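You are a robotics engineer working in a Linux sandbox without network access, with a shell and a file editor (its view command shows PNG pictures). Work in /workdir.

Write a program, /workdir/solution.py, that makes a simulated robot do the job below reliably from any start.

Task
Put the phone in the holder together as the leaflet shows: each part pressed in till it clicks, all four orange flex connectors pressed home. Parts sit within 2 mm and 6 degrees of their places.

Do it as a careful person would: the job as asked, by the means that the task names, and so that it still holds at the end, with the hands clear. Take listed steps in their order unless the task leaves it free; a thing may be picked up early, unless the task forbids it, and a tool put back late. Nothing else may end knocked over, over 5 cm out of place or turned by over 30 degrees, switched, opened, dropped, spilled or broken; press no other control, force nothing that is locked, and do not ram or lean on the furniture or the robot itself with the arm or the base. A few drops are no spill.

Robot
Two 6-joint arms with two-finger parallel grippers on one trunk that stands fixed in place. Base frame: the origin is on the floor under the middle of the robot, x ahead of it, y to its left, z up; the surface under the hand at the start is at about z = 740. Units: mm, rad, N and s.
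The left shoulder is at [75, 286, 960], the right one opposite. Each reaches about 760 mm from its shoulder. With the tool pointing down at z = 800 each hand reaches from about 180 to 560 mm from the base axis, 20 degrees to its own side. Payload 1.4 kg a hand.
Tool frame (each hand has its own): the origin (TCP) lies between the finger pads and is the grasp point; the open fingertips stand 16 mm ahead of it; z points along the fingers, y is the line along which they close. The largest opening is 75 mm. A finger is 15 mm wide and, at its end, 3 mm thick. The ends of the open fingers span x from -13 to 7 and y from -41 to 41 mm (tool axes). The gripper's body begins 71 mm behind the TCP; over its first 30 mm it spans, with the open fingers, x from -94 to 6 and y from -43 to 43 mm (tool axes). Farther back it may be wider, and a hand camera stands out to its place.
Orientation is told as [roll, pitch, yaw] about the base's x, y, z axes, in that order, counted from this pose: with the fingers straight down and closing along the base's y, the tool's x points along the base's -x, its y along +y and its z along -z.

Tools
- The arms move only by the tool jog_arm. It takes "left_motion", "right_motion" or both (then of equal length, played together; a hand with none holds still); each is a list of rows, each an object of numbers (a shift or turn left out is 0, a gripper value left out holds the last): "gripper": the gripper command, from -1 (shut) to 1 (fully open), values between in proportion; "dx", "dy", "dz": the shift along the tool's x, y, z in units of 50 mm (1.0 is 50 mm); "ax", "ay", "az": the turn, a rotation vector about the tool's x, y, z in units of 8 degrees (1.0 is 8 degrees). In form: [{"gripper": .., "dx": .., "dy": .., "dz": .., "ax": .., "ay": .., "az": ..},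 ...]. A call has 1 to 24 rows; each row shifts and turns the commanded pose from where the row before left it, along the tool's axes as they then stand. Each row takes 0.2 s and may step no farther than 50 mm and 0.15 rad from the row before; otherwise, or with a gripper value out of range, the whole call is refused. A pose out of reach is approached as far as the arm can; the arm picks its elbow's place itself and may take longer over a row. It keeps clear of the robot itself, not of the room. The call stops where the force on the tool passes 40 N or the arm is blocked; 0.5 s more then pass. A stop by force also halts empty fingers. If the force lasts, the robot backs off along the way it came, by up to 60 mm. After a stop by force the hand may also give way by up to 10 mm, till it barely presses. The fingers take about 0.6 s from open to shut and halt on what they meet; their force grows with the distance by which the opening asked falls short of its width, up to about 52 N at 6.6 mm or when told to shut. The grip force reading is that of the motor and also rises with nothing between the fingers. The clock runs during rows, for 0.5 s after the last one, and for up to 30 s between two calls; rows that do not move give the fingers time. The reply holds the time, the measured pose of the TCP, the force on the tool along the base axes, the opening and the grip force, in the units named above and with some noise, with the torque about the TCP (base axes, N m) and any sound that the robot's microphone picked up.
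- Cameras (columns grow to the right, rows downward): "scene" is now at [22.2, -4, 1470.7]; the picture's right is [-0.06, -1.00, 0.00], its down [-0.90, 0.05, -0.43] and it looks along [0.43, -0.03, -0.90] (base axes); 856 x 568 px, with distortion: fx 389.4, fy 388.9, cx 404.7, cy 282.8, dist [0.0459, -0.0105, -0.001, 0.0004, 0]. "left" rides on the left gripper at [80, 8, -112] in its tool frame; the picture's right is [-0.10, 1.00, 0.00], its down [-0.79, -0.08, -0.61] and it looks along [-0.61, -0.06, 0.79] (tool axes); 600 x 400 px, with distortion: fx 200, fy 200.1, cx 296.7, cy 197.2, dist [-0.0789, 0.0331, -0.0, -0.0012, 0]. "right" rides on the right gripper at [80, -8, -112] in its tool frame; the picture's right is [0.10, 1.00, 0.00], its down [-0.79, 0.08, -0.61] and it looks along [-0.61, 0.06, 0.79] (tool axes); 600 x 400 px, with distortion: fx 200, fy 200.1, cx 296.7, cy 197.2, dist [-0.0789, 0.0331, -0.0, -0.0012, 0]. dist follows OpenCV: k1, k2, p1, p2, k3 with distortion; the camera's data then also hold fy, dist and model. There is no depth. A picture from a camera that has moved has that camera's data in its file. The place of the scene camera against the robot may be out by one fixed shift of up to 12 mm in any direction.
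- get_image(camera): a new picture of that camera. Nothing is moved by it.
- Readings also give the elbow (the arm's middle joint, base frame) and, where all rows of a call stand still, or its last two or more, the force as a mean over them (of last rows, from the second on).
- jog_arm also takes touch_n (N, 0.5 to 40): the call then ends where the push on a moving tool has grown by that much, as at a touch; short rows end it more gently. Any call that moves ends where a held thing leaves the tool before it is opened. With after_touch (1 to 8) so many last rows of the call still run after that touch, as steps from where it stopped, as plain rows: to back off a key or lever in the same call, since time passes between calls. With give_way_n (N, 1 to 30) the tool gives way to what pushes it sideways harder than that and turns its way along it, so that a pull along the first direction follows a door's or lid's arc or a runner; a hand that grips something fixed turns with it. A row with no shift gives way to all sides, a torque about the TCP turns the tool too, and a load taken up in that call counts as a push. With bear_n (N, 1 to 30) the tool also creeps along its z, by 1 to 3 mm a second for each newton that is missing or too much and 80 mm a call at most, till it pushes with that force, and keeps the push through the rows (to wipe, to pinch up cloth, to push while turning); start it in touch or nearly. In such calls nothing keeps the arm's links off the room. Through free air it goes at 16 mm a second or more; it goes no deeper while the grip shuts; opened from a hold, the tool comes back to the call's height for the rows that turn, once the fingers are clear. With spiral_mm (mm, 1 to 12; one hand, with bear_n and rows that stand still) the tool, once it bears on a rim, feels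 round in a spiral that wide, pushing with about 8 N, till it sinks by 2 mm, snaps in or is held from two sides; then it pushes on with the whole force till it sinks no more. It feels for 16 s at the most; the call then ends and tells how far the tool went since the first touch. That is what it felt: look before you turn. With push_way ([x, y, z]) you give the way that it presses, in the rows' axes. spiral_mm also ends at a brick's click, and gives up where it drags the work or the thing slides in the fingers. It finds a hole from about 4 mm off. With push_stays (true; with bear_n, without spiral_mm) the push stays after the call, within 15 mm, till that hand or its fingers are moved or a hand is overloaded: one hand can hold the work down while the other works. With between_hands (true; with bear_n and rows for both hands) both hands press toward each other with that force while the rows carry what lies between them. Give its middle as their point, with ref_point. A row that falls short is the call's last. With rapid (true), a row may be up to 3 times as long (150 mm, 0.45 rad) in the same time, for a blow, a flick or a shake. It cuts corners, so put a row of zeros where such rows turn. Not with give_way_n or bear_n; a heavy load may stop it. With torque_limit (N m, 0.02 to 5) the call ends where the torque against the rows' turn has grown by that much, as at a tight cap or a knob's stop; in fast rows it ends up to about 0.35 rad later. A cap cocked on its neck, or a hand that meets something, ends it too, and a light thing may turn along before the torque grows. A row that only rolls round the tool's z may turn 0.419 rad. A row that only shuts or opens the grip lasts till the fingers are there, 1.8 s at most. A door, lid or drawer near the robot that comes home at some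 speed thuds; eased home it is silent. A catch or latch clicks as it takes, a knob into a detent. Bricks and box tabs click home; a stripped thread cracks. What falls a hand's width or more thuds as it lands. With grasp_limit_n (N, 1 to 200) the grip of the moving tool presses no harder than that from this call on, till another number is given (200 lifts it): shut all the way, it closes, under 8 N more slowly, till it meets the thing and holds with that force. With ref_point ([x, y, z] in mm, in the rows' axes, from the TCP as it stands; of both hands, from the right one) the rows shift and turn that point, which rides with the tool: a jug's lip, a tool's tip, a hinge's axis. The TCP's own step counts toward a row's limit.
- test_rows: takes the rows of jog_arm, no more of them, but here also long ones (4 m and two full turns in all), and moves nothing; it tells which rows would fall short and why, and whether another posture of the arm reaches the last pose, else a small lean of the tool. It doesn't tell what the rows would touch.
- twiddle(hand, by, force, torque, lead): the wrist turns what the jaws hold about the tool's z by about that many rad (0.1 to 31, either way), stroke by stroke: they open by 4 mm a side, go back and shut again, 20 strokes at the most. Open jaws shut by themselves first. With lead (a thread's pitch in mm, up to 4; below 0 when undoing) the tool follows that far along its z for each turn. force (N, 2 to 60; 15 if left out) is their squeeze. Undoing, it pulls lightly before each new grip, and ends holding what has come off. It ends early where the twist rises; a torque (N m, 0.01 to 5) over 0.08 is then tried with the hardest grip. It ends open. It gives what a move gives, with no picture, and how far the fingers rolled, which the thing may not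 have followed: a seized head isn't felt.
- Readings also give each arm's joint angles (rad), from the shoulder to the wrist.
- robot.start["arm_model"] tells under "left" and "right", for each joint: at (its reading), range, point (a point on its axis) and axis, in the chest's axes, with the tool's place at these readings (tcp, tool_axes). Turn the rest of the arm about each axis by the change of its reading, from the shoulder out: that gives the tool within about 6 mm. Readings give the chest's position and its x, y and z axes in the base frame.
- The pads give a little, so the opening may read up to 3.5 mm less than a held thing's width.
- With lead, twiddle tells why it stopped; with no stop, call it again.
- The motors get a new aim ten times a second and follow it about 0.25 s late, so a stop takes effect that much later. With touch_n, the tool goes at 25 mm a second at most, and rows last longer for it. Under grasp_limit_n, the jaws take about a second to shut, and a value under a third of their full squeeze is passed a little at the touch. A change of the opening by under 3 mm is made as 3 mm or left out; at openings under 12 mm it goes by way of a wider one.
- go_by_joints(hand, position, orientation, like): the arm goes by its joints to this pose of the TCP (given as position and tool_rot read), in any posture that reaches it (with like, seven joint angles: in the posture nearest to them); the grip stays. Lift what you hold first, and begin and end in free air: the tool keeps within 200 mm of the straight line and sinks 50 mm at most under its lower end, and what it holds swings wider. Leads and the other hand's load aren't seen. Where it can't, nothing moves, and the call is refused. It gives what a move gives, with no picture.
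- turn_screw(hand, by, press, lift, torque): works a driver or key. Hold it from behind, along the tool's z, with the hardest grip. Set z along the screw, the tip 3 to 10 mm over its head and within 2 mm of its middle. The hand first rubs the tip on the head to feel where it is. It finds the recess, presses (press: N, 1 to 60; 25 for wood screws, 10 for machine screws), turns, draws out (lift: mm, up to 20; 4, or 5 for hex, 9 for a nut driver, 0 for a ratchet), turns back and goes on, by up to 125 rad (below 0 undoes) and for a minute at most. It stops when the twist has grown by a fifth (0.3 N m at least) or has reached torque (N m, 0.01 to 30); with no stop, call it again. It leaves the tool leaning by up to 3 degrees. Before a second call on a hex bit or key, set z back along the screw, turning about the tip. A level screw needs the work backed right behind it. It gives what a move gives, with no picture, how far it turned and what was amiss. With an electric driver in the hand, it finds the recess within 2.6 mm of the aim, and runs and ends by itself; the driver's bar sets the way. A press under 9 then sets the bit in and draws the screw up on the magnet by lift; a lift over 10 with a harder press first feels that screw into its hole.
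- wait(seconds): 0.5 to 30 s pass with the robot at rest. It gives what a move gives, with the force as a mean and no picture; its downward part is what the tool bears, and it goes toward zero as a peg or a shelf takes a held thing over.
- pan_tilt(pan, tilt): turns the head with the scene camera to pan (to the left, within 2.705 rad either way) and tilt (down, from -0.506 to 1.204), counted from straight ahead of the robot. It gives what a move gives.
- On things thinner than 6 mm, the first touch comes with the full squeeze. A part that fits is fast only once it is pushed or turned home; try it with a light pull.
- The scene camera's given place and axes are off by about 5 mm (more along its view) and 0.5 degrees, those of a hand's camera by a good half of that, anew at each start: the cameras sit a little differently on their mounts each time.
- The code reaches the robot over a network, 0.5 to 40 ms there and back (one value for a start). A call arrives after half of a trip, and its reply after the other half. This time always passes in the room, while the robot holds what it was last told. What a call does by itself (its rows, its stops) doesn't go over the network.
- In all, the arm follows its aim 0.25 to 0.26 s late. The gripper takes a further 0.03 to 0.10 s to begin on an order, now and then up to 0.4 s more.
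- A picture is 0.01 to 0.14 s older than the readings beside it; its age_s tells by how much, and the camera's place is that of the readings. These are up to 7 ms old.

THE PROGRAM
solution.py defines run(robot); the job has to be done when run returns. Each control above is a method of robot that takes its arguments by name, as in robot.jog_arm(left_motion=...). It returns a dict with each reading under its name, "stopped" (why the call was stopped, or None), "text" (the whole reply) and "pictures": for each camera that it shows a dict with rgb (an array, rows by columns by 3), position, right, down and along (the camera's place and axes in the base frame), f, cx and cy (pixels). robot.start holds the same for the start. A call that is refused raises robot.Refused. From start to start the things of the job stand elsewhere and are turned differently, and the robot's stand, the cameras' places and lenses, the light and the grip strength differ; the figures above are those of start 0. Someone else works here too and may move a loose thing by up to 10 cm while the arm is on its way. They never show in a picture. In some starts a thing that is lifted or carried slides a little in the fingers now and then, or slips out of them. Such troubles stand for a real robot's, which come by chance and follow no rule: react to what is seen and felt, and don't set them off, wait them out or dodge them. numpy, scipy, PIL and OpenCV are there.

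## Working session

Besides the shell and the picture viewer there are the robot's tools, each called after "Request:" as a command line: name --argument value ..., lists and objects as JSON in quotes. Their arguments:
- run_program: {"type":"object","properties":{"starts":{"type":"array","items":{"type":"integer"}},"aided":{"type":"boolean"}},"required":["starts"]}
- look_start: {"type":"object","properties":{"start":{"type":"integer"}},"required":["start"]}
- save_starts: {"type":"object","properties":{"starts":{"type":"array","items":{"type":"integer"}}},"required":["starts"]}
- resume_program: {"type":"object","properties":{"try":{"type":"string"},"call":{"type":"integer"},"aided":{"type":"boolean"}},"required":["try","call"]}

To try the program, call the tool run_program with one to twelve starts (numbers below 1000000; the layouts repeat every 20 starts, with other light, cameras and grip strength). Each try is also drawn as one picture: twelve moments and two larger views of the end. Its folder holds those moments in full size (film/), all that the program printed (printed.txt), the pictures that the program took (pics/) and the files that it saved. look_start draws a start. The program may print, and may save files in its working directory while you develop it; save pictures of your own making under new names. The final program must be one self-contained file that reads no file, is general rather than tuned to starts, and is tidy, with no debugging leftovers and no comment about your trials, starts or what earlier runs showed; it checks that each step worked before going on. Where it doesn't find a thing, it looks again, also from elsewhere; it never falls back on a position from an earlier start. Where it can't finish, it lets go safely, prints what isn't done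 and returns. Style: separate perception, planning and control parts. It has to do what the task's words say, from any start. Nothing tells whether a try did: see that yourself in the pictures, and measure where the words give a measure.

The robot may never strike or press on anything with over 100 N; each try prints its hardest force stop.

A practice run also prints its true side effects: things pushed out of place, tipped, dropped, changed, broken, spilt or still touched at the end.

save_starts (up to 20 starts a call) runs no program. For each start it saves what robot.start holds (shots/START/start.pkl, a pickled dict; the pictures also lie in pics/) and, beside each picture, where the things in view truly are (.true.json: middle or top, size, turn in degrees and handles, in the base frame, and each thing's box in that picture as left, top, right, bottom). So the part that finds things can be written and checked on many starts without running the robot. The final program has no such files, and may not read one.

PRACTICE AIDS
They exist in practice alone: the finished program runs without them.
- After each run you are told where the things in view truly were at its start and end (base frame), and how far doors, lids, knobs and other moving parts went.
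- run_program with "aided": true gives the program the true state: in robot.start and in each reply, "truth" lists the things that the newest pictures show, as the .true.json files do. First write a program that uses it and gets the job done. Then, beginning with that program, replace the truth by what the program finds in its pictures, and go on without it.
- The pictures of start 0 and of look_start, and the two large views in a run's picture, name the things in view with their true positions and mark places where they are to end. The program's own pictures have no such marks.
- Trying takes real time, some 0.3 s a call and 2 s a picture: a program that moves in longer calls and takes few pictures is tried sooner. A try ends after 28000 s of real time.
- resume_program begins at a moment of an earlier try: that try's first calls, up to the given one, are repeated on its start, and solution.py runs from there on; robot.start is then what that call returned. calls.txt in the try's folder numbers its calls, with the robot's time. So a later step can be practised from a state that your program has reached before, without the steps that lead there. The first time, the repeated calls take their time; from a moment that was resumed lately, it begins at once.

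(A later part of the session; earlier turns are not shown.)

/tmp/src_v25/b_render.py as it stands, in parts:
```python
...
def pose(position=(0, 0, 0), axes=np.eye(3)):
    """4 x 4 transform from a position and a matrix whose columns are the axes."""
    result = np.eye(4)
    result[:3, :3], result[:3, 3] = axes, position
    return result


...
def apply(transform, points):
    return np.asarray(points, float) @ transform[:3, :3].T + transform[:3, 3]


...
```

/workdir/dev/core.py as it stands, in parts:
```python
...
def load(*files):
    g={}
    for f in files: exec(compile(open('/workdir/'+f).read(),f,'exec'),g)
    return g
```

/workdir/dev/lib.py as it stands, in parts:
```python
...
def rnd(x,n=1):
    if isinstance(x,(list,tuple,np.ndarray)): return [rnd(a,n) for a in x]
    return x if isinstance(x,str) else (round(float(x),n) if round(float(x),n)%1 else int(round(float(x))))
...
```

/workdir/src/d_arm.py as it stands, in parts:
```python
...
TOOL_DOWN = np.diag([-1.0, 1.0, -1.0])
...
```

Request:
run_program --starts '[520,521,524,523]' --aided true

```text
start 520: the program ran to its end; ended at 733 s after 246 calls; force stops 0; side effects: none; picture: runs/046_start520/film.png
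truly, at the start (base frame, mm): earpiece middle [257.0, 204.0, 745.0], turned -101.0 degrees; light sensor middle [261.0, 275.0, 752.0], turned -85.0 degrees; logic board middle [421.0, 174.0, 751.0], turned -96.0 degrees; copper shield middle [356.0, 181.0, 744.0], turned -82.0 degrees; tin shield middle [291.0, 254.0, 744.0], turned -88.0 degrees; main camera middle [327.0, 268.0, 745.0], turned -74.0 degrees; port board middle [264.0, -165.0, 752.0], turned -79.0 degrees; brass shield middle [316.0, -283.0, 744.0], turned -73.0 degrees; vibration motor middle [264.0, -287.0, 752.0], turned -90.0 degrees; loudspeaker middle [355.0, -206.0, 745.0], turned -116.0 degrees; earphone jack middle [279.0, -236.0, 745.0], turned -69.0 degrees; pouch battery middle [418.0, -183.0, 752.0], turned -87.0 degrees; camera cover middle [423.0, 274.0, 750.0], turned -91.0 degrees; speaker cover middle [418.0, -287.0, 750.0], turned -94.0 degrees; phone frame middle [376.0, 0.0, 757.0], turned -90.0 degrees; phone leaflet middle [648.0, 2.0, 873.0], turned -94.0 degrees
truly, at the end (base frame, mm): selfie camera middle [316.0, 164.0, 752.0], turned -90.0 degrees; earpiece middle [257.0, 204.0, 745.0], turned -101.0 degrees; light sensor middle [275.0, 213.0, 745.0], turned -97.0 degrees; logic board middle [425.0, 173.0, 751.0], turned -97.0 degrees; copper shield middle [358.0, 183.0, 744.0], turned -80.0 degrees; tin shield middle [257.0, 173.0, 748.0], turned -167.0 degrees; main camera middle [327.0, 268.0, 745.0], turned -74.0 degrees; wide-angle camera middle [365.0, 225.0, 752.0], turned -95.0 degrees; port board middle [264.0, -165.0, 752.0], turned -79.0 degrees; brass shield middle [316.0, -283.0, 744.0], turned -73.0 degrees; vibration motor middle [264.0, -287.0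, 752.0], turned -90.0 degrees; loudspeaker middle [355.0, -206.0, 745.0], turned -116.0 degrees; earphone jack middle [279.0, -236.0, 745.0], turned -69.0 degrees; pouch battery middle [418.0, -183.0, 752.0], turned -87.0 degrees; camera cover middle [423.0, 274.0, 750.0], turned -92.0 degrees; speaker cover middle [418.0, -287.0, 750.0], turned -94.0 degrees
truly, parts that move: display connector turns from 0 (shut) to 125 (open) degrees: 120 at the start, 120 to 120 on the way, 120 at the end; fingerprint connector turns from 0 (shut) to 125 (open) degrees: 120 at the start, 120 to 120 on the way, 120 at the end; port connector turns from 0 (shut) to 125 (open) degrees: 120 at the start, 120 to 120 on the way, 120 at the end; pouch battery connector turns from 0 (shut) to 125 (open) degrees: 95 at the start, 95 to 95 on the way, 95 at the end
93 c45 p13 SWING tin shield left [-113.7 145.6 10.3] [-118.3 178.5 9.4] -81.6 [0.1 -0.6 -0.8]
169 c70 p20 search tin shield ['tin s'] [-22 184.8 5] False T[-97 -11.8 2] y9 t90/0
199 c75 p22 MARKS tin shield 0.09 ['0.05', '0.12'] T[-98.8 -12.4 2] y4 t90/0
207 c78 p23 GONE tin shield T[-98.8 -12.4 2] y4 t90/0
207 c78 p23 TROUBLE the tin shield is no longer where it was
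223 c87 p26 search tin shield ['tin s'] [-24.8 181.9 5] False T[-94.2 -8.9 2] y-85 t90/0
252 c92 p28 MARKS tin shield 0.02 ['0.01', '0.02'] T[-95 -9.2 2] y-85 t90/0
258 c95 p29 GONE tin shield T[-95 -9.2 2] y-85 t90/0
264 c98 p30 TROUBLE no way was found to grip the tin shield and bring it to its seat
321 c114 p36 search tin shield ['tin s'] [-24.8 181.9 5] False T[-94.2 -8.9 2] y-85 t90/0
352 c119 p38 MARKS tin shield 0.01 ['0.00', '0.02'] T[-95 -9.2 2] y-86 t90/0
357 c122 p39 TRUSTED tin shield T[-95 -9.2 2] y-86 t90/0
370 c131 p39 SWING tin shield left [-71.3 288.4 8.8] [-34.6 294.6 8] 9.5 [-0.6 -0.1 -0.8]
371 c132 p39 >> stopped in row 4 (left hand): the held thing left the tool; the commanded pose is now the measured one
371 c132 p39 TROUBLE the left arm stopped: stopped in row 4 (left hand): the held thing left the tool; the commanded pose is now the measured one
579 c181 p56 NOT FOUND tin shield
628 c190 p57 SWING light sensor left [-122.9 274.3 8.5] [-89.4 277.2 8.5] 5.0 [-0.6 0 -0.8]
661 c207 p61 search light sensor ['light'] [-94.6 275.9 3] False T?
670 c212 p63 MARKS light sensor -0.03 ['-0.03', '-0.02'] T?
682 c218 p64 SWING light sensor left [-124.8 216 8.8] [-87.1 212.1 8.5] -6.0 [-0.6 0.1 -0.8]
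719 c237 p68 search light sensor ['light'] [-101.5 212.9 3] False T[0.5 0.1 0.5] y-1 t0/0
728 c242 p70 MARKS light sensor 1.38 ['1.43', '1.34'] T[0.2 0.2 0.5] y-1 t0/0
733 c246 p70 FINAL unseen ['light', 'selfi', 'earpi', 'logic', 'tin s', 'coppe', 'wide-', 'main ', 'port ', 'brass', 'vibra', 'earph', 'louds', 'pouch', 'speak'
done 0 0 clock 733 calls 246 pics 71 real 1261 cpu 427

start 521: the program ran to its end; ended at 458 s after 187 calls; force stops 0; side effects: none; picture: runs/046_start521/film.png
truly, at the start (base frame, mm): earpiece middle [408.0, 322.0, 745.0], turned -94.0 degrees; logic board middle [571.0, 270.0, 751.0], turned -94.0 degrees; copper shield middle [449.0, 283.0, 744.0], turned -90.0 degrees; tin shield middle [488.0, 344.0, 744.0], turned -77.0 degrees; main camera middle [510.0, 294.0, 745.0], turned -62.0 degrees; wide-angle camera middle [514.0, 325.0, 752.0], turned -95.0 degrees; port board middle [414.0, -88.0, 745.0], turned -80.0 degrees; brass shield middle [489.0, -64.0, 744.0], turned -125.0 degrees; vibration motor middle [414.0, -187.0, 752.0], turned -90.0 degrees; loudspeaker middle [487.0, -104.0, 745.0], turned -77.0 degrees; earphone jack middle [415.0, -141.0, 745.0], turned -104.0 degrees; pouch battery middle [568.0, -83.0, 752.0], turned -87.0 degrees; camera cover middle [572.0, 379.0, 750.0], turned -89.0 degrees; speaker cover middle [568.0, -187.0, 750.0], turned -94.0 degrees; round cell middle [408.0, -430.0, 752.0], turned -90.0 degrees; round cell middle [408.0, -530.0, 752.0], turned 90.0 degrees
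truly, at the end (base frame, mm): earpiece middle [408.0, 322.0, 745.0], turned -94.0 degrees; light sensor middle [411.0, 375.0, 752.0], turned -85.0 degrees; logic board middle [571.0, 270.0, 751.0], turned -94.0 degrees; copper shield middle [449.0, 283.0, 744.0], turned -90.0 degrees; tin shield middle [488.0, 344.0, 744.0], turned -77.0 degrees; main camera middle [460.0, 411.0, 745.0], turned -81.0 degrees; wide-angle camera middle [514.0, 325.0, 752.0], turned -95.0 degrees; port board middle [414.0, -88.0, 745.0], turned -80.0 degrees; brass shield middle [476.0, -164.0, 744.0], turned 8.0 degrees; vibration motor middle [414.0, -187.0, 752.0], turned -90.0 degrees; loudspeaker middle [487.0, -104.0, 745.0], turned -77.0 degrees; earphone jack middle [415.0, -141.0, 745.0], turned -104.0 degrees; pouch battery middle [568.0, -83.0, 752.0], turned -87.0 degrees; camera cover middle [572.0, 379.0, 750.0], turned -89.0 degrees; speaker cover middle [568.0, -187.0, 750.0], turned -94.0 degrees; round cell middle [408.0, -430.0, 752.0], turned -90.0 degrees
truly, parts that move: display connector turns from 0 (shut) to 125 (open) degrees: 120 at the start, 120 to 120 on the way, 120 at the end; fingerprint connector turns from 0 (shut) to 125 (open) degrees: 120 at the start, 120 to 120 on the way, 120 at the end; port connector turns from 0 (shut) to 125 (open) degrees: 120 at the start, 120 to 120 on the way, 120 at the end; pouch battery connector turns from 0 (shut) to 125 (open) degrees: 95 at the start, 95 to 95 on the way, 95 at the end
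104 c47 p13 SWING main camera left [-60.4 280.3 9.5] [-66.7 318.1 9.1] 99.0 [0.1 -0.6 -0.8]
144 c68 p17 search main camera ['main '] [-64.8 313.1 3] True T[0.8 -0.1 -0.2] y-1 t180/0
157 c72 p19 MARKS main camera 0.00 ['0.00', '0.00'] T[0.9 -0.1 -0.2] y-0 t180/0
167 c78 p20 SWING main camera left [-60.4 280.3 9.5] [-66.7 318.1 9.1] 99.0 [0.1 -0.6 -0.8]
201 c96 p24 search main camera ['main '] [-66.2 310.8 3] False T[0.2 0.2 -0.2] y-1 t0/0
208 c100 p26 MARKS main camera 0.95 ['0.94', '0.95'] T[0.1 0.2 -0.2] y-0 t0/0
274 c118 p30 SWING brass shield right [-56.4 -230.2 9.7] [-51 -268.4 8] -81.6 [-0.1 0.6 -0.8]
287 c124 p31 >> stopped in row 9 (right hand): the held thing left the tool; the commanded pose is now the measured one
287 c124 p31 LAY DOWN brass shield 0.4
295 c127 p31 TROUBLE the right arm stopped: stopped in row 9 (right hand): the held thing left the tool; the commanded pose is now the measured one
368 c147 p37 search brass shield ['brass'] [-56 -234 8.5] True T[0.1 0.4 -0.2] y3 t132/43
388 c153 p39 MARKS brass shield -0.05 ['-0.12', '-0.01'] T[-0.4 0.1 -0.1] y-3 t132/43
404 c160 p40 SWING brass shield right [-56.5 -229.1 11.8] [-50.7 -270.4 8] -81.6 [-0.1 0.6 -0.8]
446 c179 p44 search brass shield ['brass'] [-50.1 -263.7 3] False T[0.1 -0.3 0] y-1 t0/0
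453 c183 p46 MARKS brass shield 0.78 ['0.82', '0.76'] T[-0.3 -0.4 0] y-0 t0/0
458 c187 p46 FINAL unseen ['light', 'selfi', 'earpi', 'logic', 'tin s', 'coppe', 'wide-', 'main ', 'port ', 'brass', 'vibra', 'earph', 'louds', 'pouch', 'speak'
done 0 0 clock 458 calls 187 pics 47 real 707 cpu 147

start 524: the program ran to its end; ended at 561 s after 200 calls; force stops 0; side effects: none; picture: runs/046_start524/film.png
truly, at the start (base frame, mm): earpiece middle [446.0, 214.0, 745.0], turned -120.0 degrees; logic board middle [515.0, 121.0, 751.0], turned -98.0 degrees; copper shield middle [403.0, 110.0, 749.0], turned -82.0 degrees; tin shield middle [438.0, 141.0, 744.0], turned -84.0 degrees; main camera middle [502.0, 171.0, 745.0], turned -65.0 degrees; port board middle [364.0, -223.0, 752.0], turned -80.0 degrees; brass shield middle [368.0, -306.0, 744.0], turned -129.0 degrees; vibration motor middle [364.0, -337.0, 752.0], turned -90.0 degrees; loudspeaker middle [407.0, -234.0, 745.0], turned -80.0 degrees; pouch battery middle [518.0, -233.0, 752.0], turned -87.0 degrees; camera cover middle [528.0, 230.0, 750.0], turned -87.0 degrees; speaker cover middle [518.0, -337.0, 750.0], turned -94.0 degrees; phone frame middle [476.0, -50.0, 757.0], turned -90.0 degrees; display connector middle [480.0, -22.0, 765.0], turned to 120.0 degrees (shut 0.0, open 125.0); round cell middle [358.0, -580.0, 752.0], turned -90.0 degrees; round cell middle [407.0, -580.0, 752.0], turned 90.0 degrees
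truly, at the end (base frame, mm): earpiece middle [446.0, 214.0, 745.0], turned -120.0 degrees; logic board middle [515.0, 121.0, 751.0], turned -98.0 degrees; copper shield middle [403.0, 110.0, 749.0], turned -82.0 degrees; tin shield middle [438.0, 141.0, 744.0], turned -84.0 degrees; main camera middle [502.0, 171.0, 745.0], turned -65.0 degrees; wide-angle camera middle [464.0, 175.0, 752.0], turned -95.0 degrees; port board middle [364.0, -223.0, 752.0], turned -81.0 degrees; brass shield middle [368.0, -306.0, 744.0], turned -129.0 degrees; loudspeaker middle [417.0, -275.0, 745.0], turned 18.0 degrees; pouch battery middle [518.0, -233.0, 752.0], turned -87.0 degrees; camera cover middle [528.0, 230.0, 750.0], turned -87.0 degrees; speaker cover middle [518.0, -337.0, 750.0], turned -94.0 degrees; round cell middle [358.0, -580.0, 752.0], turned -90.0 degrees; round cell middle [407.0, -580.0, 752.0], turned 90.0 degrees; round cell middle [457.0, -580.0, 752.0], turned -90.0 degrees; round cell middle [358.0, -680.0, 752.0], turned 90.0 degrees
truly, parts that move: display connector turns from 0 (shut) to 125 (open) degrees: 120 at the start, 120 to 120 on the way, 120 at the end; pouch battery connector turns from 0 (shut) to 125 (open) degrees: 95 at the start, 95 to 95 on the way, 95 at the end; fingerprint connector turns from 0 (shut) to 125 (open) degrees: 120 at the start, 120 to 120 on the way, 120 at the end; port connector turns from 0 (shut) to 125 (open) degrees: 120 at the start, 120 to 120 on the way, 120 at the end
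104 c48 p13 SWING loudspeaker right [-53.6 -250.2 10.5] [-59.1 -210.8 8.8] 97.5 [0.1 -0.6 -0.8]
144 c68 p17 search loudspeaker ['louds'] [-57.4 -218 3] False T[-0.6 0 0.2] y-0 t180/0
151 c72 p19 MARKS loudspeaker 0.00 ['0.00', '0.00'] T[-0.5 0.1 0.2] y0 t180/0
169 c81 p20 SWING loudspeaker right [-53.6 -250.2 10.5] [-59.1 -210.8 8.8] 97.5 [0.1 -0.6 -0.8]
208 c101 p24 search loudspeaker ['louds'] [-58.8 -224.7 3] False T[-0.2 -0.3 0.2] y-1 t0/0
215 c105 p26 MARKS loudspeaker 0.69 ['0.72', '0.67'] T[-0.4 -0.3 0.2] y-0 t0/0
272 c119 p30 SWING selfie camera left [-106.1 156.3 10] [-137.5 151.8 10] 8.0 [0.6 0.1 -0.8]
297 c132 p33 TROUBLE the left hand has come down on something
314 c141 p34 SWING selfie camera left [-106.1 156.3 10] [-137.5 151.8 10] 8.0 [0.6 0.1 -0.8]
326 c147 p35 >> stopped in row 7 (left hand): the held thing left the tool; the commanded pose is now the measured one
328 c148 p35 >> stopped in row 3 (left hand): the held thing left the tool; the commanded pose is now the measured one
328 c148 p35 TROUBLE the left arm stopped: stopped in row 3 (left hand): the held thing left the tool; the commanded pose is now the measured one
527 c196 p52 NOT FOUND selfie camera
561 c200 p52 FINAL unseen ['light', 'selfi', 'earpi', 'logic', 'tin s', 'coppe', 'wide-', 'main ', 'port ', 'brass', 'vibra', 'earph', 'louds', 'pouch', 'speak'
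done 0 0 clock 561 calls 200 pics 53 real 917 cpu 262

start 523: the program ran to its end; ended at 286 s after 131 calls; force stops 1, the hardest at 48 N; side effects: none; picture: runs/046_start523/film.png
truly, at the start (base frame, mm): selfie camera middle [261.0, 255.0, 752.0], turned -82.0 degrees; earpiece middle [259.0, 287.0, 745.0], turned -76.0 degrees; light sensor middle [261.0, 375.0, 752.0], turned -85.0 degrees; logic board middle [417.0, 270.0, 751.0], turned -99.0 degrees; copper shield middle [308.0, 276.0, 744.0], turned -71.0 degrees; tin shield middle [311.0, 376.0, 744.0], turned -83.0 degrees; main camera middle [447.0, 322.0, 745.0], turned -83.0 degrees; wide-angle camera middle [364.0, 325.0, 752.0], turned -95.0 degrees; port board middle [270.0, -64.0, 752.0], turned -84.0 degrees; brass shield middle [310.0, -93.0, 744.0], turned -119.0 degrees; vibration motor middle [264.0, -187.0, 752.0], turned -90.0 degrees; loudspeaker middle [356.0, -104.0, 745.0], turned -92.0 degrees; earphone jack middle [266.0, -114.0, 745.0], turned -79.0 degrees; pouch battery middle [418.0, -83.0, 752.0], turned -87.0 degrees; camera cover middle [420.0, 375.0, 750.0], turned -84.0 degrees; speaker cover middle [331.0, -188.0, 744.0], turned -95.0 degrees
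truly, at the end (base frame, mm): selfie camera middle [261.0, 255.0, 752.0], turned -82.0 degrees; earpiece middle [259.0, 287.0, 745.0], turned -76.0 degrees; light sensor middle [263.0, 385.0, 745.0], turned 90.0 degrees; logic board middle [417.0, 270.0, 751.0], turned -99.0 degrees; copper shield middle [262.0, 357.0, 744.0], turned 95.0 degrees; tin shield middle [311.0, 376.0, 744.0], turned -83.0 degrees; main camera middle [447.0, 322.0, 745.0], turned -83.0 degrees; wide-angle camera middle [364.0, 325.0, 752.0], turned -95.0 degrees; port board middle [270.0, -64.0, 752.0], turned -84.0 degrees; brass shield middle [310.0, -93.0, 744.0], turned -119.0 degrees; vibration motor middle [264.0, -187.0, 752.0], turned -90.0 degrees; loudspeaker middle [356.0, -104.0, 745.0], turned -92.0 degrees; earphone jack middle [267.0, -115.0, 745.0], turned -79.0 degrees; pouch battery middle [418.0, -83.0, 752.0], turned -87.0 degrees; camera cover middle [420.0, 375.0, 750.0], turned -84.0 degrees; speaker cover middle [331.0, -188.0, 744.0], turned -95.0 degrees
truly, parts that move: port connector turns from 0 (shut) to 125 (open) degrees: 120 at the start, 120 to 120 on the way, 120 at the end; display connector turns from 0 (shut) to 125 (open) degrees: 120 at the start, 120 to 120 on the way, 120 at the end; pouch battery connector turns from 0 (shut) to 125 (open) degrees: 95 at the start, 95 to 95 on the way, 95 at the end; fingerprint connector turns from 0 (shut) to 125 (open) degrees: 120 at the start, 120 to 120 on the way, 120 at the end
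98 c46 p12 >> left hand out of reach, approached as far as the arm can: row 3 (row 3: the arm would meet the robot's body; short by 4.0 mm and 0.0 rad)
98 c46 p12 TROUBLE the left arm fell short
119 c56 p15 search earphone jack ['earph'] [-109.6 -213.4 3] False T[-0.4 -0.6 0] y1 t0/0
130 c62 p16 SWING earphone jack left [-123.6 274.2 9.3] [-87.9 277.4 9] 5.0 [-0.6 0 -0.8]
177 c85 p19 TROUBLE the left hand has come down on something
189 c92 p21 MARKS earphone jack 1.72 ['1.64', '1.80'] T[-0.2 -0.7 0] y0 t0/0
242 c106 p25 SWING copper shield left [-115.7 283.5 11.1] [-112.6 247.1 8] -84.6 [0 0.6 -0.8]
277 c124 p29 search copper shield ['coppe'] [-113.6 256.9 3] False T[-0.4 0.1 0] y0 t180/0
280 c125 p29 >> stopped in row 9 (left hand): the force on the tool passed its limit at 48 N (the readings are from after the stop) (hand on the robot's body); 
280 c125 p29 TROUBLE the left arm stopped: stopped in row 9 (left hand): the force on the tool passed its limit at 48 N (the readings are from after the stop) (
286 c131 p29 FINAL unseen ['light', 'selfi', 'earpi', 'logic', 'tin s', 'coppe', 'wide-', 'main ', 'port ', 'brass', 'vibra', 'earph', 'louds', 'pouch', 'speak'
done 0 0 clock 286 calls 131 pics 30 real 434 cpu 55
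```

```bash
cd /workdir && awk '$1>=85 && $1<=290' runs/046_start523/notes.txt | cut -c1-200;  awk '$1>=85 && $1<=125' runs/046_start520/notes.txt | cut -c1-130; awk '$1>=270 && $1<=335' runs/046_start524/notes.txt | cut -c1-130; awk '$1>=270 && $1<=300' runs/046_start521/notes.txt | cut -c1-130
```

```text
98 c46 p12 >> left hand out of reach, approached as far as the arm can: row 3 (row 3: the arm would meet the robot's body; short by 4.0 mm and 0.0 rad)
98 c46 p12 TROUBLE the left arm fell short
119 c56 p15 search earphone jack ['earph'] [-109.6 -213.4 3] False T[-0.4 -0.6 0] y1 t0/0
126 c59 p16 hover earphone [-109.4 -213 3] [0.3 0.4 0 0.7] 0.81 T[-0.6 -1 0] y-0 t0/0
130 c62 p16 grip l [0 0 0.4] 6.1 6.0 lean -0.6 yaw -78.1 n 3
130 c62 p16 SWING earphone jack left [-123.6 274.2 9.3] [-87.9 277.4 9] 5.0 [-0.6 0 -0.8]
141 c66 p17 held [-1.8 -1.5 -1.3 0.3 0 -0.2] T[1.2 0.1 -2] y-2 t69/69
162 c76 p17   sw 24 [260.6 259.9 803.2] [-3.8 0.6 1.3] 6.1 ([255.0, 259.0, 779.0], 52)
162 c76 p17   sw 13 [264.1 372.2 790.5] [-0.1 0 0.8] 6.1 ([247.0, 374.0, 764.0], 70)
162 c76 p17   sw 8 [263.6 369.7 792.5] [-2.8 0.5 2.5] 6.1 ([247.0, 372.0, 766.0], 69)
162 c76 p17   sw 6 [262.1 372 780.4] [0 1.9 2.7] 6.1 ([246.0, 374.0, 755.0], 70)
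162 c76 p17   sw 8 [262.8 371.8 779.5] [-2.5 0.3 7.7] 6.5 ([246.0, 375.0, 754.0], 70)
162 c76 p17   sw 8 [263.4 372.9 777.6] [-3.3 0 7.4] 6.5 ([247.0, 376.0, 752.0], 69)
162 c76 p17   sw 8 [264.5 373 777.6] [2.4 4.2 8.7] 6.1 ([248.0, 376.0, 752.0], 69)
162 c76 p17   sw 8 [264.3 372.6 777.6] [4.9 2.8 8.4] 6.5 ([248.0, 376.0, 752.0], 69)
162 c76 p17   sw 8 [264.2 372.7 777.4] [0.9 2.8 11.2] 6.5 ([248.0, 376.0, 752.0], 69)
162 c76 p17   sw 8 [264.4 372.5 777.4] [-0.8 2.7 10.8] 6.5 ([248.0, 376.0, 752.0], 69)
162 c76 p17   sw 8 [264.4 372.5 777.1] [5.4 4.6 10.5] 6.5 ([248.0, 376.0, 752.0], 69)
162 c76 p17   sw 8 [264.7 372.5 777] [6 4.8 11.2] 6.5 ([248.0, 376.0, 752.0], 69)
162 c76 p17   sw 8 [264.5 372.3 776.7] [2.1 3.9 13.4] 6.5 ([248.0, 376.0, 752.0], 69)
170 c80 p18 held [0 0.2 0.5 0 0.2 -0.2] T[0.7 -1 1] y-1 t0/0
177 c85 p19 put earphone [0 0 0] [0.8 -1.3 0.7] 0.82 T[0.3 -2 0] y-0 t0/0 1
177 c85 p19 TROUBLE the left hand has come down on something
189 c92 p21 MARKS earphone jack 1.72 ['1.64', '1.80'] T[-0.2 -0.7 0] y0 t0/0
202 c99 p24 search copper shield ['light', 'selfi', 'earpi', 'logic', 'tin s', 'coppe', 'wide-', 'main ', 'camer'] [-68.3 176.5 3] False T[0.3 -0.5 0] y-0 t0/0
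238 c103 p25 hover copper s [-68.3 176.3 3] [0 -0.2 0 -0.1] 0.93 T[0.3 -0.3 0] y-0 t0/0
242 c106 p25 grip l [-0.4 0 0.8] 19.4 20.0 lean -0.6 yaw -70.1 n 3
242 c106 p25 SWING copper shield left [-115.7 283.5 11.1] [-112.6 247.1 8] -84.6 [0 0.6 -0.8]
251 c110 p26 held [1.4 1.4 1.9 1.9 -1.3 -0.2] T[-0.3 -0.3 0.5] y2 t69/69
260 c115 p26   sw 24 [260.9 386 792.1] [-2 0.6 2.5] 19.8 ([262.0, 391.0, 781.0], 69)
260 c115 p26   sw 4 [260.4 386.1 785.1] [-1.9 1.8 2.8] 19.8 ([262.0, 392.0, 774.0], 69)
260 c115 p26   sw 8 [260.8 386 785.1] [0.1 0.7 2.7] 19.8 ([262.0, 391.0, 774.0], 69)
260 c115 p26   sw 6 [258.9 383.4 766.6] [-0.7 0.9 2.6] 19.8 ([261.0, 389.0, 755.0], 69)
260 c115 p26   sw 14 [261 349.7 763.3] [-1 2.5 2.3] 19.8 ([262.0, 359.0, 754.0], 156)
260 c115 p26   sw 1 [260.1 349.5 763.2] [0.9 -0.1 -0.2] 31.5 ([262.0, 357.0, 744.0], 180)
260 c115 p26   sw 1 [260.1 349.7 763.1] [-0.9 0.6 0.7] 35.7 ([262.0, 357.0, 744.0], 180)
260 c115 p26   sw 5 [260.9 351.7 798.9] [-0.4 -0.4 -3.1] 35.7 ([262.0, 357.0, 744.0], 180)
277 c124 p29 search copper shield ['coppe'] [-113.6 256.9 3] False T[-0.4 0.1 0] y0 t180/0
280 c125 p29 >> stopped in row 9 (left hand): the force on the tool passed its limit at 48 N (the readings are from after the stop) (hand on the robot's body); the commanded pose is now the measured o
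280 c125 p29 TROUBLE the left arm stopped: stopped in row 9 (left hand): the force on the tool passed its limit at 48 N (the readings are from after the stop) (hand on the robot's body); the commanded
286 c131 p29 FINAL unseen ['light', 'selfi', 'earpi', 'logic', 'tin s', 'coppe', 'wide-', 'main ', 'port ', 'brass', 'vibra', 'earph', 'louds', 'pouch', 'speak', 'camer']
88 c42 p13 hover tin shie [-85.1 254 3] [-0.1 -0.1 0 -0.1] 0.96 T[0.1 0 0] y0 t0/0
93 c45 p13 grip l [-0.3 0 1.4] 15.5 16.0 lean 0.6 yaw 2.1 n 3
93 c45 p13 SWING tin shield left [-113.7 145.6 10.3] [-118.3 178.5 9.4] -81.6 [0.1 -0.6 -0.8]
102 c49 p14 held [-0.7 0.6 1 0.9 -1.8 -0.6] T[-0.3 1.6 2.6] y6 t69/69
110 c54 p14   sw 24 [259.3 163.5 780.9] [0.7 -1.1 2.6] 15.5 ([259.0, 146.0, 777.0], 69)
110 c54 p14   sw 4 [258.5 163.2 774.8] [-1 2.4 1.3] 15.5 ([259.0, 147.0, 770.0], 69)
110 c54 p14   sw 8 [261.6 159.6 775] [0.3 1.4 2.3] 15.5 ([262.0, 143.0, 771.0], 69)
110 c54 p14   sw 6 [261.5 160.3 756.1] [-3.4 0.6 2.2] 15.5 ([262.0, 144.0, 752.0], 69)
110 c54 p14   sw 13 [256.2 190.1 757] [2.4 -1.3 -2.4] 15.5 ([257.0, 173.0, 753.0], 87)
110 c54 p14   sw 1 [256.6 190.7 757] [-0.5 -0.8 -2.4] 27.5 ([257.0, 173.0, 748.0], 90)
110 c54 p14   sw 1 [253.9 191 756] [3.2 -1.2 -3.4] 31.5 ([257.0, 173.0, 748.0], 90)
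110 c54 p14   sw 5 [254.7 191.5 790] [-0.1 -2 -3.5] 31.5 ([257.0, 173.0, 748.0], 90)
272 c119 p30 grip l [-0.4 0 -0.4] 6.0 6.0 lean 0.6 yaw 6.1 n 3
272 c119 p30 SWING selfie camera left [-106.1 156.3 10] [-137.5 151.8 10] 8.0 [0.6 0.1 -0.8]
279 c122 p31 held [0.4 -1.1 -0.8 -1.3 0.1 0.4] T[-2.1 0 2.2] y0 t69/68
281 c123 p31   sw 22 [358.6 95.5 782.9] [-0.5 0.5 2.4] 6.0 ([369.0, 103.0, 769.0], 69)
281 c123 p31   sw 8 [357.7 96.7 782.8] [-0.3 1.4 3.4] 6.0 ([369.0, 105.0, 769.0], 69)
281 c123 p31   sw 6 [358.3 99 769.2] [-9.3 4.3 17.7] 6.0 ([369.0, 105.0, 756.0], 69)
288 c126 p32 held [0.1 0.9 -0.3 -0.2 -0.2 0.4] T[0.7 -0.3 2.4] y0 t1/0
297 c132 p33 put selfie c [0 0 0] [0.6 0.2 0.5] 0.79 T[0.6 0.3 0.5] y-1 t0/0 1
297 c132 p33 TROUBLE the left hand has come down on something
309 c138 p34 hover selfie c [-114 154.9 9.9] [0 0 0 0] 0.31 T[0 0.1 0.5] y-1 t0/0
314 c141 p34 grip l [2.1 0 0.3] 5.7 6.0 lean 0.6 yaw 96.2 n 3
314 c141 p34 SWING selfie camera left [-106.1 156.3 10] [-137.5 151.8 10] 8.0 [0.6 0.1 -0.8]
323 c145 p35 held [-1.3 0.7 -0.8 0.5 1.1 0.1] T[-0.8 -0.4 -0.5] y-5 t67/68
326 c147 p35 >> stopped in row 7 (left hand): the held thing left the tool; the commanded pose is now the measured one
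326 c147 p35   sw 24 [358.3 98.5 791.1] [0.3 -0.5 2.6] 5.7 ([368.0, 105.0, 773.0], 66)
326 c147 p35   sw 4 [356.3 96.9 783] [0.2 0.3 3.8] 5.7 ([367.0, 105.0, 765.0], 66)
326 c147 p35   sw 8 [356.2 99.3 781.5] [-0.6 0.3 3.2] 5.7 ([367.0, 107.0, 763.0], 67)
326 c147 p35   sw 6 [357.6 98.9 765.5] [2.2 -0.6 1.6] 5.7 ([369.0, 107.0, 747.0], 67)
326 c147 p35   sw 13 [346.3 96.2 765.6] [-0.9 2.7 -3.6] 4.5 ([365.0, 105.0, 746.0], 90)
328 c148 p35 >> stopped in row 3 (left hand): the held thing left the tool; the commanded pose is now the measured one
328 c148 p35 TROUBLE the left arm stopped: stopped in row 3 (left hand): the held thing left the tool; the commanded pose is now t
274 c118 p30 grip r [1.8 0 -0.3] 8.6 9.0 lean -0.6 yaw -35.6 n 5
274 c118 p30 SWING brass shield right [-56.4 -230.2 9.7] [-51 -268.4 8] -81.6 [-0.1 0.6 -0.8]
282 c122 p31 held [1.3 0 1.6 1.5 -0.5 -0.9] T[0.5 -0.5 0] y-2 t70/69
287 c124 p31 >> stopped in row 9 (right hand): the held thing left the tool; the commanded pose is now the measured one
287 c124 p31   sw 24 [472.1 -136.8 780.9] [-1.5 1.2 2.5] 8.6 ([472.0, -127.0, 776.0], 70)
287 c124 p31   sw 4 [472.8 -133.2 776.6] [0.2 -0.3 3.5] 8.6 ([473.0, -124.0, 772.0], 70)
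287 c124 p31   sw 8 [470.4 -134.1 778.2] [3.2 -1 -1] 8.6 ([470.0, -125.0, 773.0], 70)
287 c124 p31   sw 6 [469 -135.1 758.9] [-6.2 -0.2 3.3] 8.6 ([469.0, -126.0, 755.0], 70)
287 c124 p31   sw 15 [473.5 -162.3 757.9] [-0.6 0.4 1.4] 0.4 ([470.0, -133.0, 749.0], 132)
287 c124 p31 LAY DOWN brass shield 0.4
295 c127 p31 TROUBLE the right arm stopped: stopped in row 9 (right hand): the held thing left the tool; the commanded pose is now
```

```bash
cd /workdir && python - <<'EOF'
import pickle,numpy as np
LOG,PICS=pickle.load(open('runs/046_start523/log.pkl','rb'))
for i in list(range(43,48))+list(range(120,130)):
    c,k,o=LOG[i]
    if c=='get_image': print(i,'img'); continue
    s='left' if 'left_motion' in k else 'right'
    rows=k.get(s+'_motion',[])
    print(i,s,o['clock'],len(rows),o[s+'_position'],o[s+'_tool_rot'],o[s+'_joint angles'],o[s+'_elbow'],o[s+'_force'],o['stopped'])
print(LOG[124][1])
EOF
cat dev/lib.py; grep -l "robot's body" runs/*/notes.txt runs/*/printed.txt | head -20
```

```text
43 right 91.6 10 [222.2, -344.2, 947.1] [0.01, -0.068, -0.087] [-0.246, -0.29, 0.0, 2.192, 1.173, 1.55, -0.159] [5.9, -285.9, 1213.0] [1.4, -0.3, 0.8] None
44 left 97.0 24 [283.0, -35.3, 839.4] [-0.061, 0.354, -2.836] [1.232, 0.641, 0.0, 1.656, 0.897, 1.927, -1.583] [119.0, 132.0, 1172.1] [-2.0, 5.5, 1.3] None
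45 left 98.1 10 [291.5, -54.3, 804.9] [-0.098, 0.391, -3.01] [1.243, 0.738, 0.0, 1.663, 0.763, 1.972, -1.744] [123.9, 112.9, 1155.0] [5.4, 2.4, 9.7] None
46 left 99.4 1 [292.8, -55.3, 804.0] [-0.087, 0.4, -3.007] [1.243, 0.738, 0.0, 1.67, 0.747, 1.979, -1.745] [123.9, 112.9, 1155.0] [5.7, -0.3, 8.6] None
47 left 100.3 2 [293.3, -55.7, 804.7] [-0.079, 0.401, -3.004] [1.241, 0.733, 0.0, 1.677, 0.735, 1.979, -1.745] [123.2, 114.2, 1156.0] [6.6, -4.4, 5.8] None
120 img
121 left 274.8 11 [253.8, 314.5, 805.1] [-0.028, 0.087, 0.074] [-0.091, 0.225, 0.0, 2.361, 0.642, 1.545, -0.017] [138.9, 306.8, 1216.9] [-1.2, 1.3, 2.5] None
122 left 277.0 8 [254.0, 313.2, 804.4] [-0.021, 0.087, 0.073] [-0.084, 0.229, 0.0, 2.361, 0.641, 1.55, -0.01] [140.2, 307.0, 1217.2] [0.1, 0.9, 2.8] None
123 img
124 left 279.9 14 [298.7, 329.1, 790.8] [-0.077, -0.389, 0.114] [-0.18, 0.038, 0.0, 2.651, 0.068, 1.47, -0.063] [89.9, 305.0, 1224.1] [1.0, -1.1, 9.9] stopped in row 9 (left hand): the force on the tool passed its limit at 48 N (the readings are from after the stop) (hand on the robot's body); the commanded pose is now the measured one
125 left 280.6 1 [298.6, 329.1, 790.8] [-0.077, -0.388, 0.114] [-0.18, 0.04, 0.0, 2.651, 0.068, 1.47, -0.061] [89.9, 305.0, 1224.1] [0.6, -1.3, 8.7] None
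126 left 281.5 2 [299.8, 332.4, 794.0] [-0.08, -0.408, 0.14] [-0.197, 0.017, 0.0, 2.662, 0.059, 1.468, -0.052] [84.0, 305.0, 1224.1] [3.3, -0.2, -2.3] None
127 left 282.3 1 [299.5, 332.4, 794.2] [-0.08, -0.41, 0.14] [-0.197, 0.014, 0.0, 2.663, 0.058, 1.468, -0.052] [82.8, 304.9, 1224.0] [4.3, -0.4, -2.3] None
128 left 283.2 2 [297.4, 332.4, 796.5] [-0.082, -0.405, 0.143] [-0.199, 0.0, 0.0, 2.662, 0.079, 1.466, -0.052] [80.0, 304.0, 1224.0] [0.6, -2.7, -4.8] None
129 left 285.6 9 [239.1, 328.3, 943.7] [-0.035, 0.075, 0.072] [-0.161, -0.096, 0.0, 2.077, 1.237, 1.543, -0.089] [55.0, 298.8, 1223.2] [-3.9, -1.2, -1.8] None
{'left_motion': [{'dx': 0.022347344636000913, 'dy': -0.02370699576860602, 'dz': -0.018533835341600025, 'ax': 0.06531958214374486, 'ay': 0.04474338084051108, 'az': 0.03084469681982496, 'gripper': 1.0}, {'dx': 0.0, 'dy': 0.0, 'dz': 0.0, 'ax': 6.956309257501492e-15, 'ay': 3.6740454022321025e-16, 'az': -2.5299801453901707e-15}, {'dx': -0.3145381962909147, 'dy': 0.04515388504209341, 'dz': 0.016981238265818776, 'ax': 0.19026716713896702, 'ay': -0.9376982490110993, 'az': 0.021316940976626512}, {'dx': -0.2757830698011469, 'dy': 0.05443071409980348, 'dz': 0.058324392134591105, 'ax': 0.10166064628010989, 'ay': -0.8688125431364201, 'az': 0.016995200985102793}, {'dx': -0.27121906185883743, 'dy': 0.05610906992720913, 'dz': 0.09288321273091697, 'ax': 0.07280068746407221, 'ay': -0.8721247783319798, 'az': 0.03759654694255216}, {'dx': -0.2618265408273965, 'dy': 0.05883788078610678, 'dz': 0.1262738364949314, 'ax': 0.044252517708728005, 'ay': -0.8742428046941988, 'az': 0.06040763358368492}, {'dx': -0.2147988234051786, 'dy': 0.062177421513578676, 'dz': 0.17781683817637942, 'ax': 0.020006766077236168, 'ay': -0.8287428632932571, 'az': 0.07906870307792341}, {'dx': 0.0, 'dy': 0.0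, 'dz': 0.0, 'ax': -7.675318803340232e-16, 'ay': 1.2948048787367214e-17, 'az': -2.506904093986832e-15}, {'dx': 0.005554137363963037, 'dy': 0.008481659578934568, 'dz': -0.00014942886291578362, 'ax': 0.01688475714499966, 'ay': -0.06696845201422112, 'az': 0.03458532672576859}, {'dx': 0.0, 'dy': 0.0, 'dz': 0.0, 'ax': 2.590390785540003e-15, 'ay': 1.1476624631730318e-15, 'az': -3.910298151865421e-15}, {'dx': 0.024793257127705602, 'dy': 0.0033548351099284444, 'dz': 0.04097027232765981, 'ax': -0.03541870494840532, 'ay': 0.024939711044173536, 'az': -0.02903426558928504}, {'dx': 0.025096501012110365, 'dy': 0.0031838970872217942, 'dz': 0.040848952712055964, 'ax': -0.03564351080032178, 'ay': 0.024596171683782822, 'az': -0.028847684515027814}, {'dx': 0.025401580154491513, 'dy': 0.003020360392466159, 'dz': 0.04072074463670333, 'ax': -0.035865538063274076, 'ay': 0.024249233663670208, 'az': -0.02866204164192012}, {}]}
import sys,pickle,time,glob,json,os
sys.path.insert(0,'/workdir/dev')
SRC=['a_head','a_model','a_place','b_render','c_align','d_arm']
for _f in SRC+sorted(os.path.basename(p)[:-3] for p in glob.glob('/workdir/src/[e-z]_*.py')):
    exec(compile(open(f'/workdir/src/{_f}.py').read(),f'/workdir/src/{_f}.py','exec'))
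np.set_printoptions(linewidth=200,suppress=True)
def show(ims,path='/tmp/a.png',s=2,cols=1):
    H=max(p.shape[0] for p in ims); W=max(p.shape[1] for p in ims)
    ims=[np.pad(p,((0,H+1-p.shape[0]),(0,W+1-p.shape[1]),(0,0))) for p in ims]
    ims+=[ims[0]*0]*(-len(ims)%cols)
    im=np.vstack([np.hstack(ims[i:i+cols]) for i in range(0,len(ims),cols)])
    cv2.imwrite(path,cv2.resize(np.uint8(np.clip(im,0,255))[...,::-1],None,fx=s,fy=s,interpolation=cv2.INTER_CUBIC))
def rnd(x,n=1):
    if isinstance(x,(list,tuple,np.ndarray)): return [rnd(a,n) for a in x]
    return x if isinstance(x,str) else (round(float(x),n) if round(float(x),n)%1 else int(round(float(x))))
def loadrun(r): return pickle.load(open(glob.glob(f'/workdir/runs/{r}*/log.pkl')[0],'rb'))
def view_of(P):
    v=View(*straighten(P['pic'],USABLE_ROWS,P['blur']),P['camera'],finger_faces(P['opening'],P['mount'])); v.opening=P['opening']; return v
def world_of(P):
    W=World()
    for n,a in P.get('flaps',{}).items(): W.connectors[n].angle=a
    for n,p in P['parts'].items(): W.parts[n].pose=p
    return W
def ortho(views,P,half,px,power=8):
    xs=np.arange(half[0],-half[0],-px); ys=np.arange(half[1],-half[1],-px); X,Y=np.meshgrid(xs,ys,indexing='ij')
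    pts=apply(P,np.dstack([X,Y,0*X])); acc=0;Wt=1e-30
    for v in views:
        d=v.camera[:3,3]-P[:3,3]; dist=np.linalg.norm(d)
        if (inverse(v.camera)@P)[2,3]<20: continue
        uv=np.float32(v.pixels(pts)); ok=cv2.remap(v.clear_of_fingers(1),uv[...,0],uv[...,1],cv2.INTER_LINEAR)>0.99
        w=ok*(100/dist*(d[2]/dist)**1.5)**power; acc=acc+w[...,None]*cv2.remap(v.image,uv[...,0],uv[...,1],cv2.INTER_CUBIC); Wt=Wt+w
    return acc/Wt[...,None]
def tick(im,half,px,step=5,gamma=1):
    im=np.uint8(255*(np.clip(im,0,255)/255)**gamma).copy(); h,w=im.shape[:2]
    for k in range(-int(half[0]),int(half[0])+1):
        v=int(round((half[0]-k)/px)); cv2.line(im,(0,v),(10 if k%step==0 else 4,v),(255,0,0) if k==0 else (255,255,0) if k%10==0 else (0,0,0))
    for k in range(-int(half[1]),int(half[1])+1):
        u=int(round((half[1]-k)/px)); cv2.line(im,(u,0),(u,10 if k%step==0 else 4),(255,0,0) if k==0 else (255,255,0) if k%10==0 else (0,0,0))
    return im
def tpose(t,O):
    return flat_pose(t['centre'][0]-O[0],t['centre'][1]-O[1],t['foot_top_z'][0]-740+('cover' in t['name']),math.radians(t['yaw']+90))
def origin_of(LOG,r=None):
    if LOG[-1][0]=='origin': return LOG[-1][2]['origin']
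    return [(376,0),(526,100),(376,0),(376,100),(476,-50),(426,100),(376,150),(426,50),(376,100),(376,-50),(476,0),(476,100),(376,100),(476,50),(426,100),(476,50),(476,0),(426,50),(476,-50),(476,0)][int(r.split('start')[1])%20]
runs/021_start108/notes.txt
runs/034_start332/notes.txt
runs/041_start412/notes.txt
runs/046_start523/notes.txt
runs/021_start108/printed.txt
runs/022_start108/printed.txt
runs/034_start332/printed.txt
runs/041_start412/printed.txt
runs/046_start523/printed.txt
```

```bash
cd /workdir && grep -h "robot's body" runs/*/notes.txt | cut -c1-220; cd dev; cat > t7.py <<'EOF'
from lib import *
allp=[]
for f in sorted(glob.glob('/workdir/runs/0[2-4]*/log.pkl')):
    try: LOG,PICS=pickle.load(open(f,'rb'))
    except Exception as e: continue
    notes=open(f.replace('log.pkl','notes.txt')).read() if os.path.exists(f.replace('log.pkl','notes.txt')) else ''
    bad={int(l.split()[1][1:])-1 for l in notes.split('\n') if "robot's body" in l and '>>' in l}
    for i,(c,k,o) in enumerate(LOG):
        if c!='jog_arm': continue
        s='left' if 'left_motion' in k else 'right'
        T=pose(o[s+'_position'],Rotation.from_euler('xyz',o[s+'_tool_rot']).as_matrix()@TOOL_DOWN)
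        cam=apply(T,(80,0,-112)); j=o[s+'_joint angles']
        if i in bad: print(f.split('/')[-2],i,s,'cam',rnd(cam),'tcp',rnd(T[:3,3]),rnd(o[s+'_tool_rot'],2),rnd(j,2),o['stopped'] is not None)
        else: allp.append((*cam,j[3],j[4],o[s+'_tool_rot'][1],o[s+'_tool_rot'][2]))
A=np.array(allp); np.save('/tmp/camp.npy',A); print(len(A))
for y0 in range(0,450,50):
    m=(np.abs(A[:,1])>=y0)&(np.abs(A[:,1])<y0+50)
    print(y0,[ (z0,rnd(A[m&(A[:,2]>=z0)&(A[:,2]<z0+15),0].min()) if (m&(A[:,2]>=z0)&(A[:,2]<z0+15)).any() else None) for z0 in range(810,930,15)])
print('elbow max',np.sort(A[:,3])[-10:])
EOF
python t7.py
```

```text
437 c269 p54 >> right hand out of reach, approached as far as the arm can: row 1 (row 1: the arm would meet the robot's body; short by 3.0 mm and 0.017 rad)
458 c284 p58 >> right hand out of reach, approached as far as the arm can: row 1 (row 1: the arm would meet the robot's body; short by 4.0 mm and 0.017 rad)
458 c285 p58 >> right hand out of reach, approached as far as the arm can: row 1 (row 1: the arm would meet the robot's body; short by 5.0 mm and 0.017 rad)
459 c286 p58 >> right hand out of reach, approached as far as the arm can: row 1 (row 1: the arm would meet the robot's body; short by 5.0 mm and 0.017 rad)
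480 c301 p62 >> right hand out of reach, approached as far as the arm can: row 1 (row 1: the arm would meet the robot's body; short by 5.0 mm and 0.017 rad)
481 c302 p62 >> right hand out of reach, approached as far as the arm can: row 1 (row 1: the arm would meet the robot's body; short by 5.0 mm and 0.017 rad)
482 c303 p62 >> right hand out of reach, approached as far as the arm can: row 1 (row 1: the arm would meet the robot's body; short by 6.0 mm and 0.017 rad)
503 c318 p66 >> right hand out of reach, approached as far as the arm can: row 1 (row 1: the arm would meet the robot's body; short by 7.0 mm and 0.017 rad)
504 c319 p66 >> right hand out of reach, approached as far as the arm can: row 1 (row 1: the arm would meet the robot's body; short by 7.0 mm and 0.017 rad)
504 c320 p66 >> right hand out of reach, approached as far as the arm can: row 1 (row 1: the arm would meet the robot's body; short by 6.0 mm and 0.017 rad)
525 c335 p70 >> right hand out of reach, approached as far as the arm can: row 1 (row 1: the arm would meet the robot's body; short by 10.0 mm and 0.035 rad)
526 c336 p70 >> right hand out of reach, approached as far as the arm can: row 1 (row 1: the arm would meet the robot's body; short by 10.0 mm and 0.035 rad)
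527 c337 p70 >> right hand out of reach, approached as far as the arm can: row 1 (row 1: the arm would meet the robot's body; short by 10.0 mm and 0.035 rad)
532 c342 p70 >> right hand out of reach, approached as far as the arm can: row 1 (row 1: the arm would meet the robot's body; short by 7.0 mm and 0.035 rad)
533 c343 p70 >> right hand out of reach, approached as far as the arm can: row 3 (row 3: the arm would meet the robot's body; short by 16.0 mm and 0.07 rad)
696 c370 p53 >> right hand out of reach, approached as far as the arm can: row 8 (row 8: the arm would meet the robot's body; short by 17.0 mm and 0.017 rad)
629 c331 p54 >> right hand out of reach, approached as far as the arm can: row 8 (row 8: the arm would meet the robot's body; short by 23.0 mm and 0.017 rad)
98 c46 p12 >> left hand out of reach, approached as far as the arm can: row 3 (row 3: the arm would meet the robot's body; short by 4.0 mm and 0.0 rad)
280 c125 p29 >> stopped in row 9 (left hand): the force on the tool passed its limit at 48 N (the readings are from after the stop) (hand on the robot's body); the commanded pose is now the measured one
280 c125 p29 TROUBLE the left arm stopped: stopped in row 9 (left hand): the force on the tool passed its limit at 48 N (the readings are from after the stop) (hand on the robot's body); the commanded pose is now the mea
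021_start108 268 right cam [161.9, -183.7, 868.8] tcp [261.1, -180.4, 773.4] [0.01, -0.18, 0.02] [0.5, 0.22, 0, 2.5, 0.25, 1.65, 0.47] False
021_start108 283 right cam [160.4, -185, 869.4] tcp [259.1, -181.6, 773.5] [0.01, -0.18, 0.02] [0.5, 0.22, 0, 2.51, 0.25, 1.64, 0.47] False
021_start108 284 right cam [160.4, -185, 869.4] tcp [259.1, -181.6, 773.5] [0.01, -0.18, 0.02] [0.5, 0.22, 0, 2.51, 0.25, 1.64, 0.47] False
021_start108 285 right cam [160.4, -185, 869.4] tcp [259.1, -181.6, 773.5] [0.01, -0.18, 0.02] [0.5, 0.22, 0, 2.51, 0.25, 1.64, 0.47] False
021_start108 300 right cam [157.7, -184.7, 869.2] tcp [256.9, -180.8, 773.8] [0.01, -0.18, 0.03] [0.51, 0.21, 0, 2.52, 0.24, 1.65, 0.48] False
021_start108 301 right cam [157.6, -184.7, 869.2] tcp [256.8, -180.8, 773.8] [0.01, -0.18, 0.03] [0.51, 0.21, 0, 2.52, 0.24, 1.65, 0.48] False
021_start108 302 right cam [157.6, -184.7, 869.2] tcp [256.8, -180.8, 773.8] [0.01, -0.18, 0.03] [0.51, 0.21, 0, 2.52, 0.24, 1.65, 0.48] False
021_start108 317 right cam [154.3, -187.3, 869.2] tcp [253.3, -183.5, 773.6] [0.01, -0.18, 0.03] [0.51, 0.2, 0, 2.54, 0.24, 1.65, 0.48] False
021_start108 318 right cam [154.3, -187.3, 869.2] tcp [253.3, -183.5, 773.6] [0.01, -0.18, 0.03] [0.51, 0.2, 0, 2.54, 0.24, 1.65, 0.48] False
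021_start108 319 right cam [154.3, -187.3, 869.2] tcp [253.3, -183.5, 773.6] [0.01, -0.18, 0.03] [0.51, 0.2, 0, 2.54, 0.24, 1.65, 0.48] False
021_start108 334 right cam [150.9, -188.6, 868.5] tcp [249.9, -184.8, 772.9] [0.01, -0.18, 0.02] [0.51, 0.19, 0, 2.55, 0.23, 1.64, 0.48] False
021_start108 335 right cam [150.9, -188.6, 868.5] tcp [249.9, -184.8, 772.9] [0.01, -0.18, 0.02] [0.51, 0.19, 0, 2.55, 0.23, 1.64, 0.48] False
021_start108 336 right cam [150.9, -188.6, 868.5] tcp [249.9, -184.8, 772.9] [0.01, -0.18, 0.02] [0.51, 0.19, 0, 2.55, 0.23, 1.64, 0.48] False
021_start108 341 right cam [152, -188.7, 868.2] tcp [251.2, -184.5, 772.8] [0.01, -0.18, 0.03] [0.51, 0.19, 0, 2.55, 0.23, 1.64, 0.47] False
021_start108 342 right cam [151.9, -188.7, 868] tcp [250.9, -184.6, 772.4] [0.01, -0.18, 0.03] [0.51, 0.19, 0, 2.55, 0.23, 1.64, 0.47] False
034_start332 369 right cam [327.7, -20.4, 887] tcp [248.1, 40.8, 792.9] [-0.03, -0.2, 2.52] [1.1, 0.61, 0, 1.79, 0.69, 1.38, -1.42] False
041_start412 330 right cam [325.6, -14.9, 889.8] tcp [246.4, 46.1, 795.2] [-0.03, -0.19, 2.52] [1.11, 0.61, 0, 1.77, 0.7, 1.39, -1.41] False
046_start523 45 left cam [324.1, -61, 938.4] tcp [291.5, -54.3, 804.9] [-0.1, 0.39, -3.01] [1.24, 0.74, 0, 1.66, 0.76, 1.97, -1.74] False
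046_start523 124 left cam [182.1, 324.4, 863.8] tcp [298.7, 329.1, 790.8] [-0.08, -0.39, 0.11] [-0.18, 0.04, 0, 2.65, 0.07, 1.47, -0.06] True
34639
0 [(810, 238.5), (825, 240.1), (840, 242.9), (855, 187.6), (870, 188.3), (885, 189.4), (900, 211.4), (915, 156.1)]
50 [(810, 228.9), (825, 222.4), (840, 240.9), (855, 189.7), (870, 179.8), (885, 180.2), (900, 228.4), (915, 153.6)]
100 [(810, 222.1), (825, 208.7), (840, 205.6), (855, 185.2), (870, 168.5), (885, 169.5), (900, 153.7), (915, 210.7)]
150 [(810, 220.8), (825, 223.5), (840, 200.3), (855, 150.9), (870, 156.6), (885, 152.6), (900, 165.6), (915, 161)]
200 [(810, 193.9), (825, 209.3), (840, 207.1), (855, 174.8), (870, 174.1), (885, 177.6), (900, 155.5), (915, 175.3)]
250 [(810, 265.5), (825, 215.9), (840, 214.2), (855, 169.6), (870, 167.7), (885, 176.1), (900, 161.4), (915, 193.7)]
300 [(810, 204.5), (825, 203.3), (840, 203), (855, 179.8), (870, 175), (885, 175.5), (900, 161.1), (915, 183.8)]
350 [(810, 285.2), (825, 332.7), (840, 229.6), (855, 220.4), (870, 179.1), (885, 177.5), (900, 190.3), (915, 185.1)]
400 [(810, 220.6), (825, 250.4), (840, 241.6), (855, 239.3), (870, 173.9), (885, 172.9), (900, 239.9), (915, 367.6)]
elbow max [2.705 2.705 2.707 2.712 2.714 2.714 2.714 2.714 2.714 2.766]
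```

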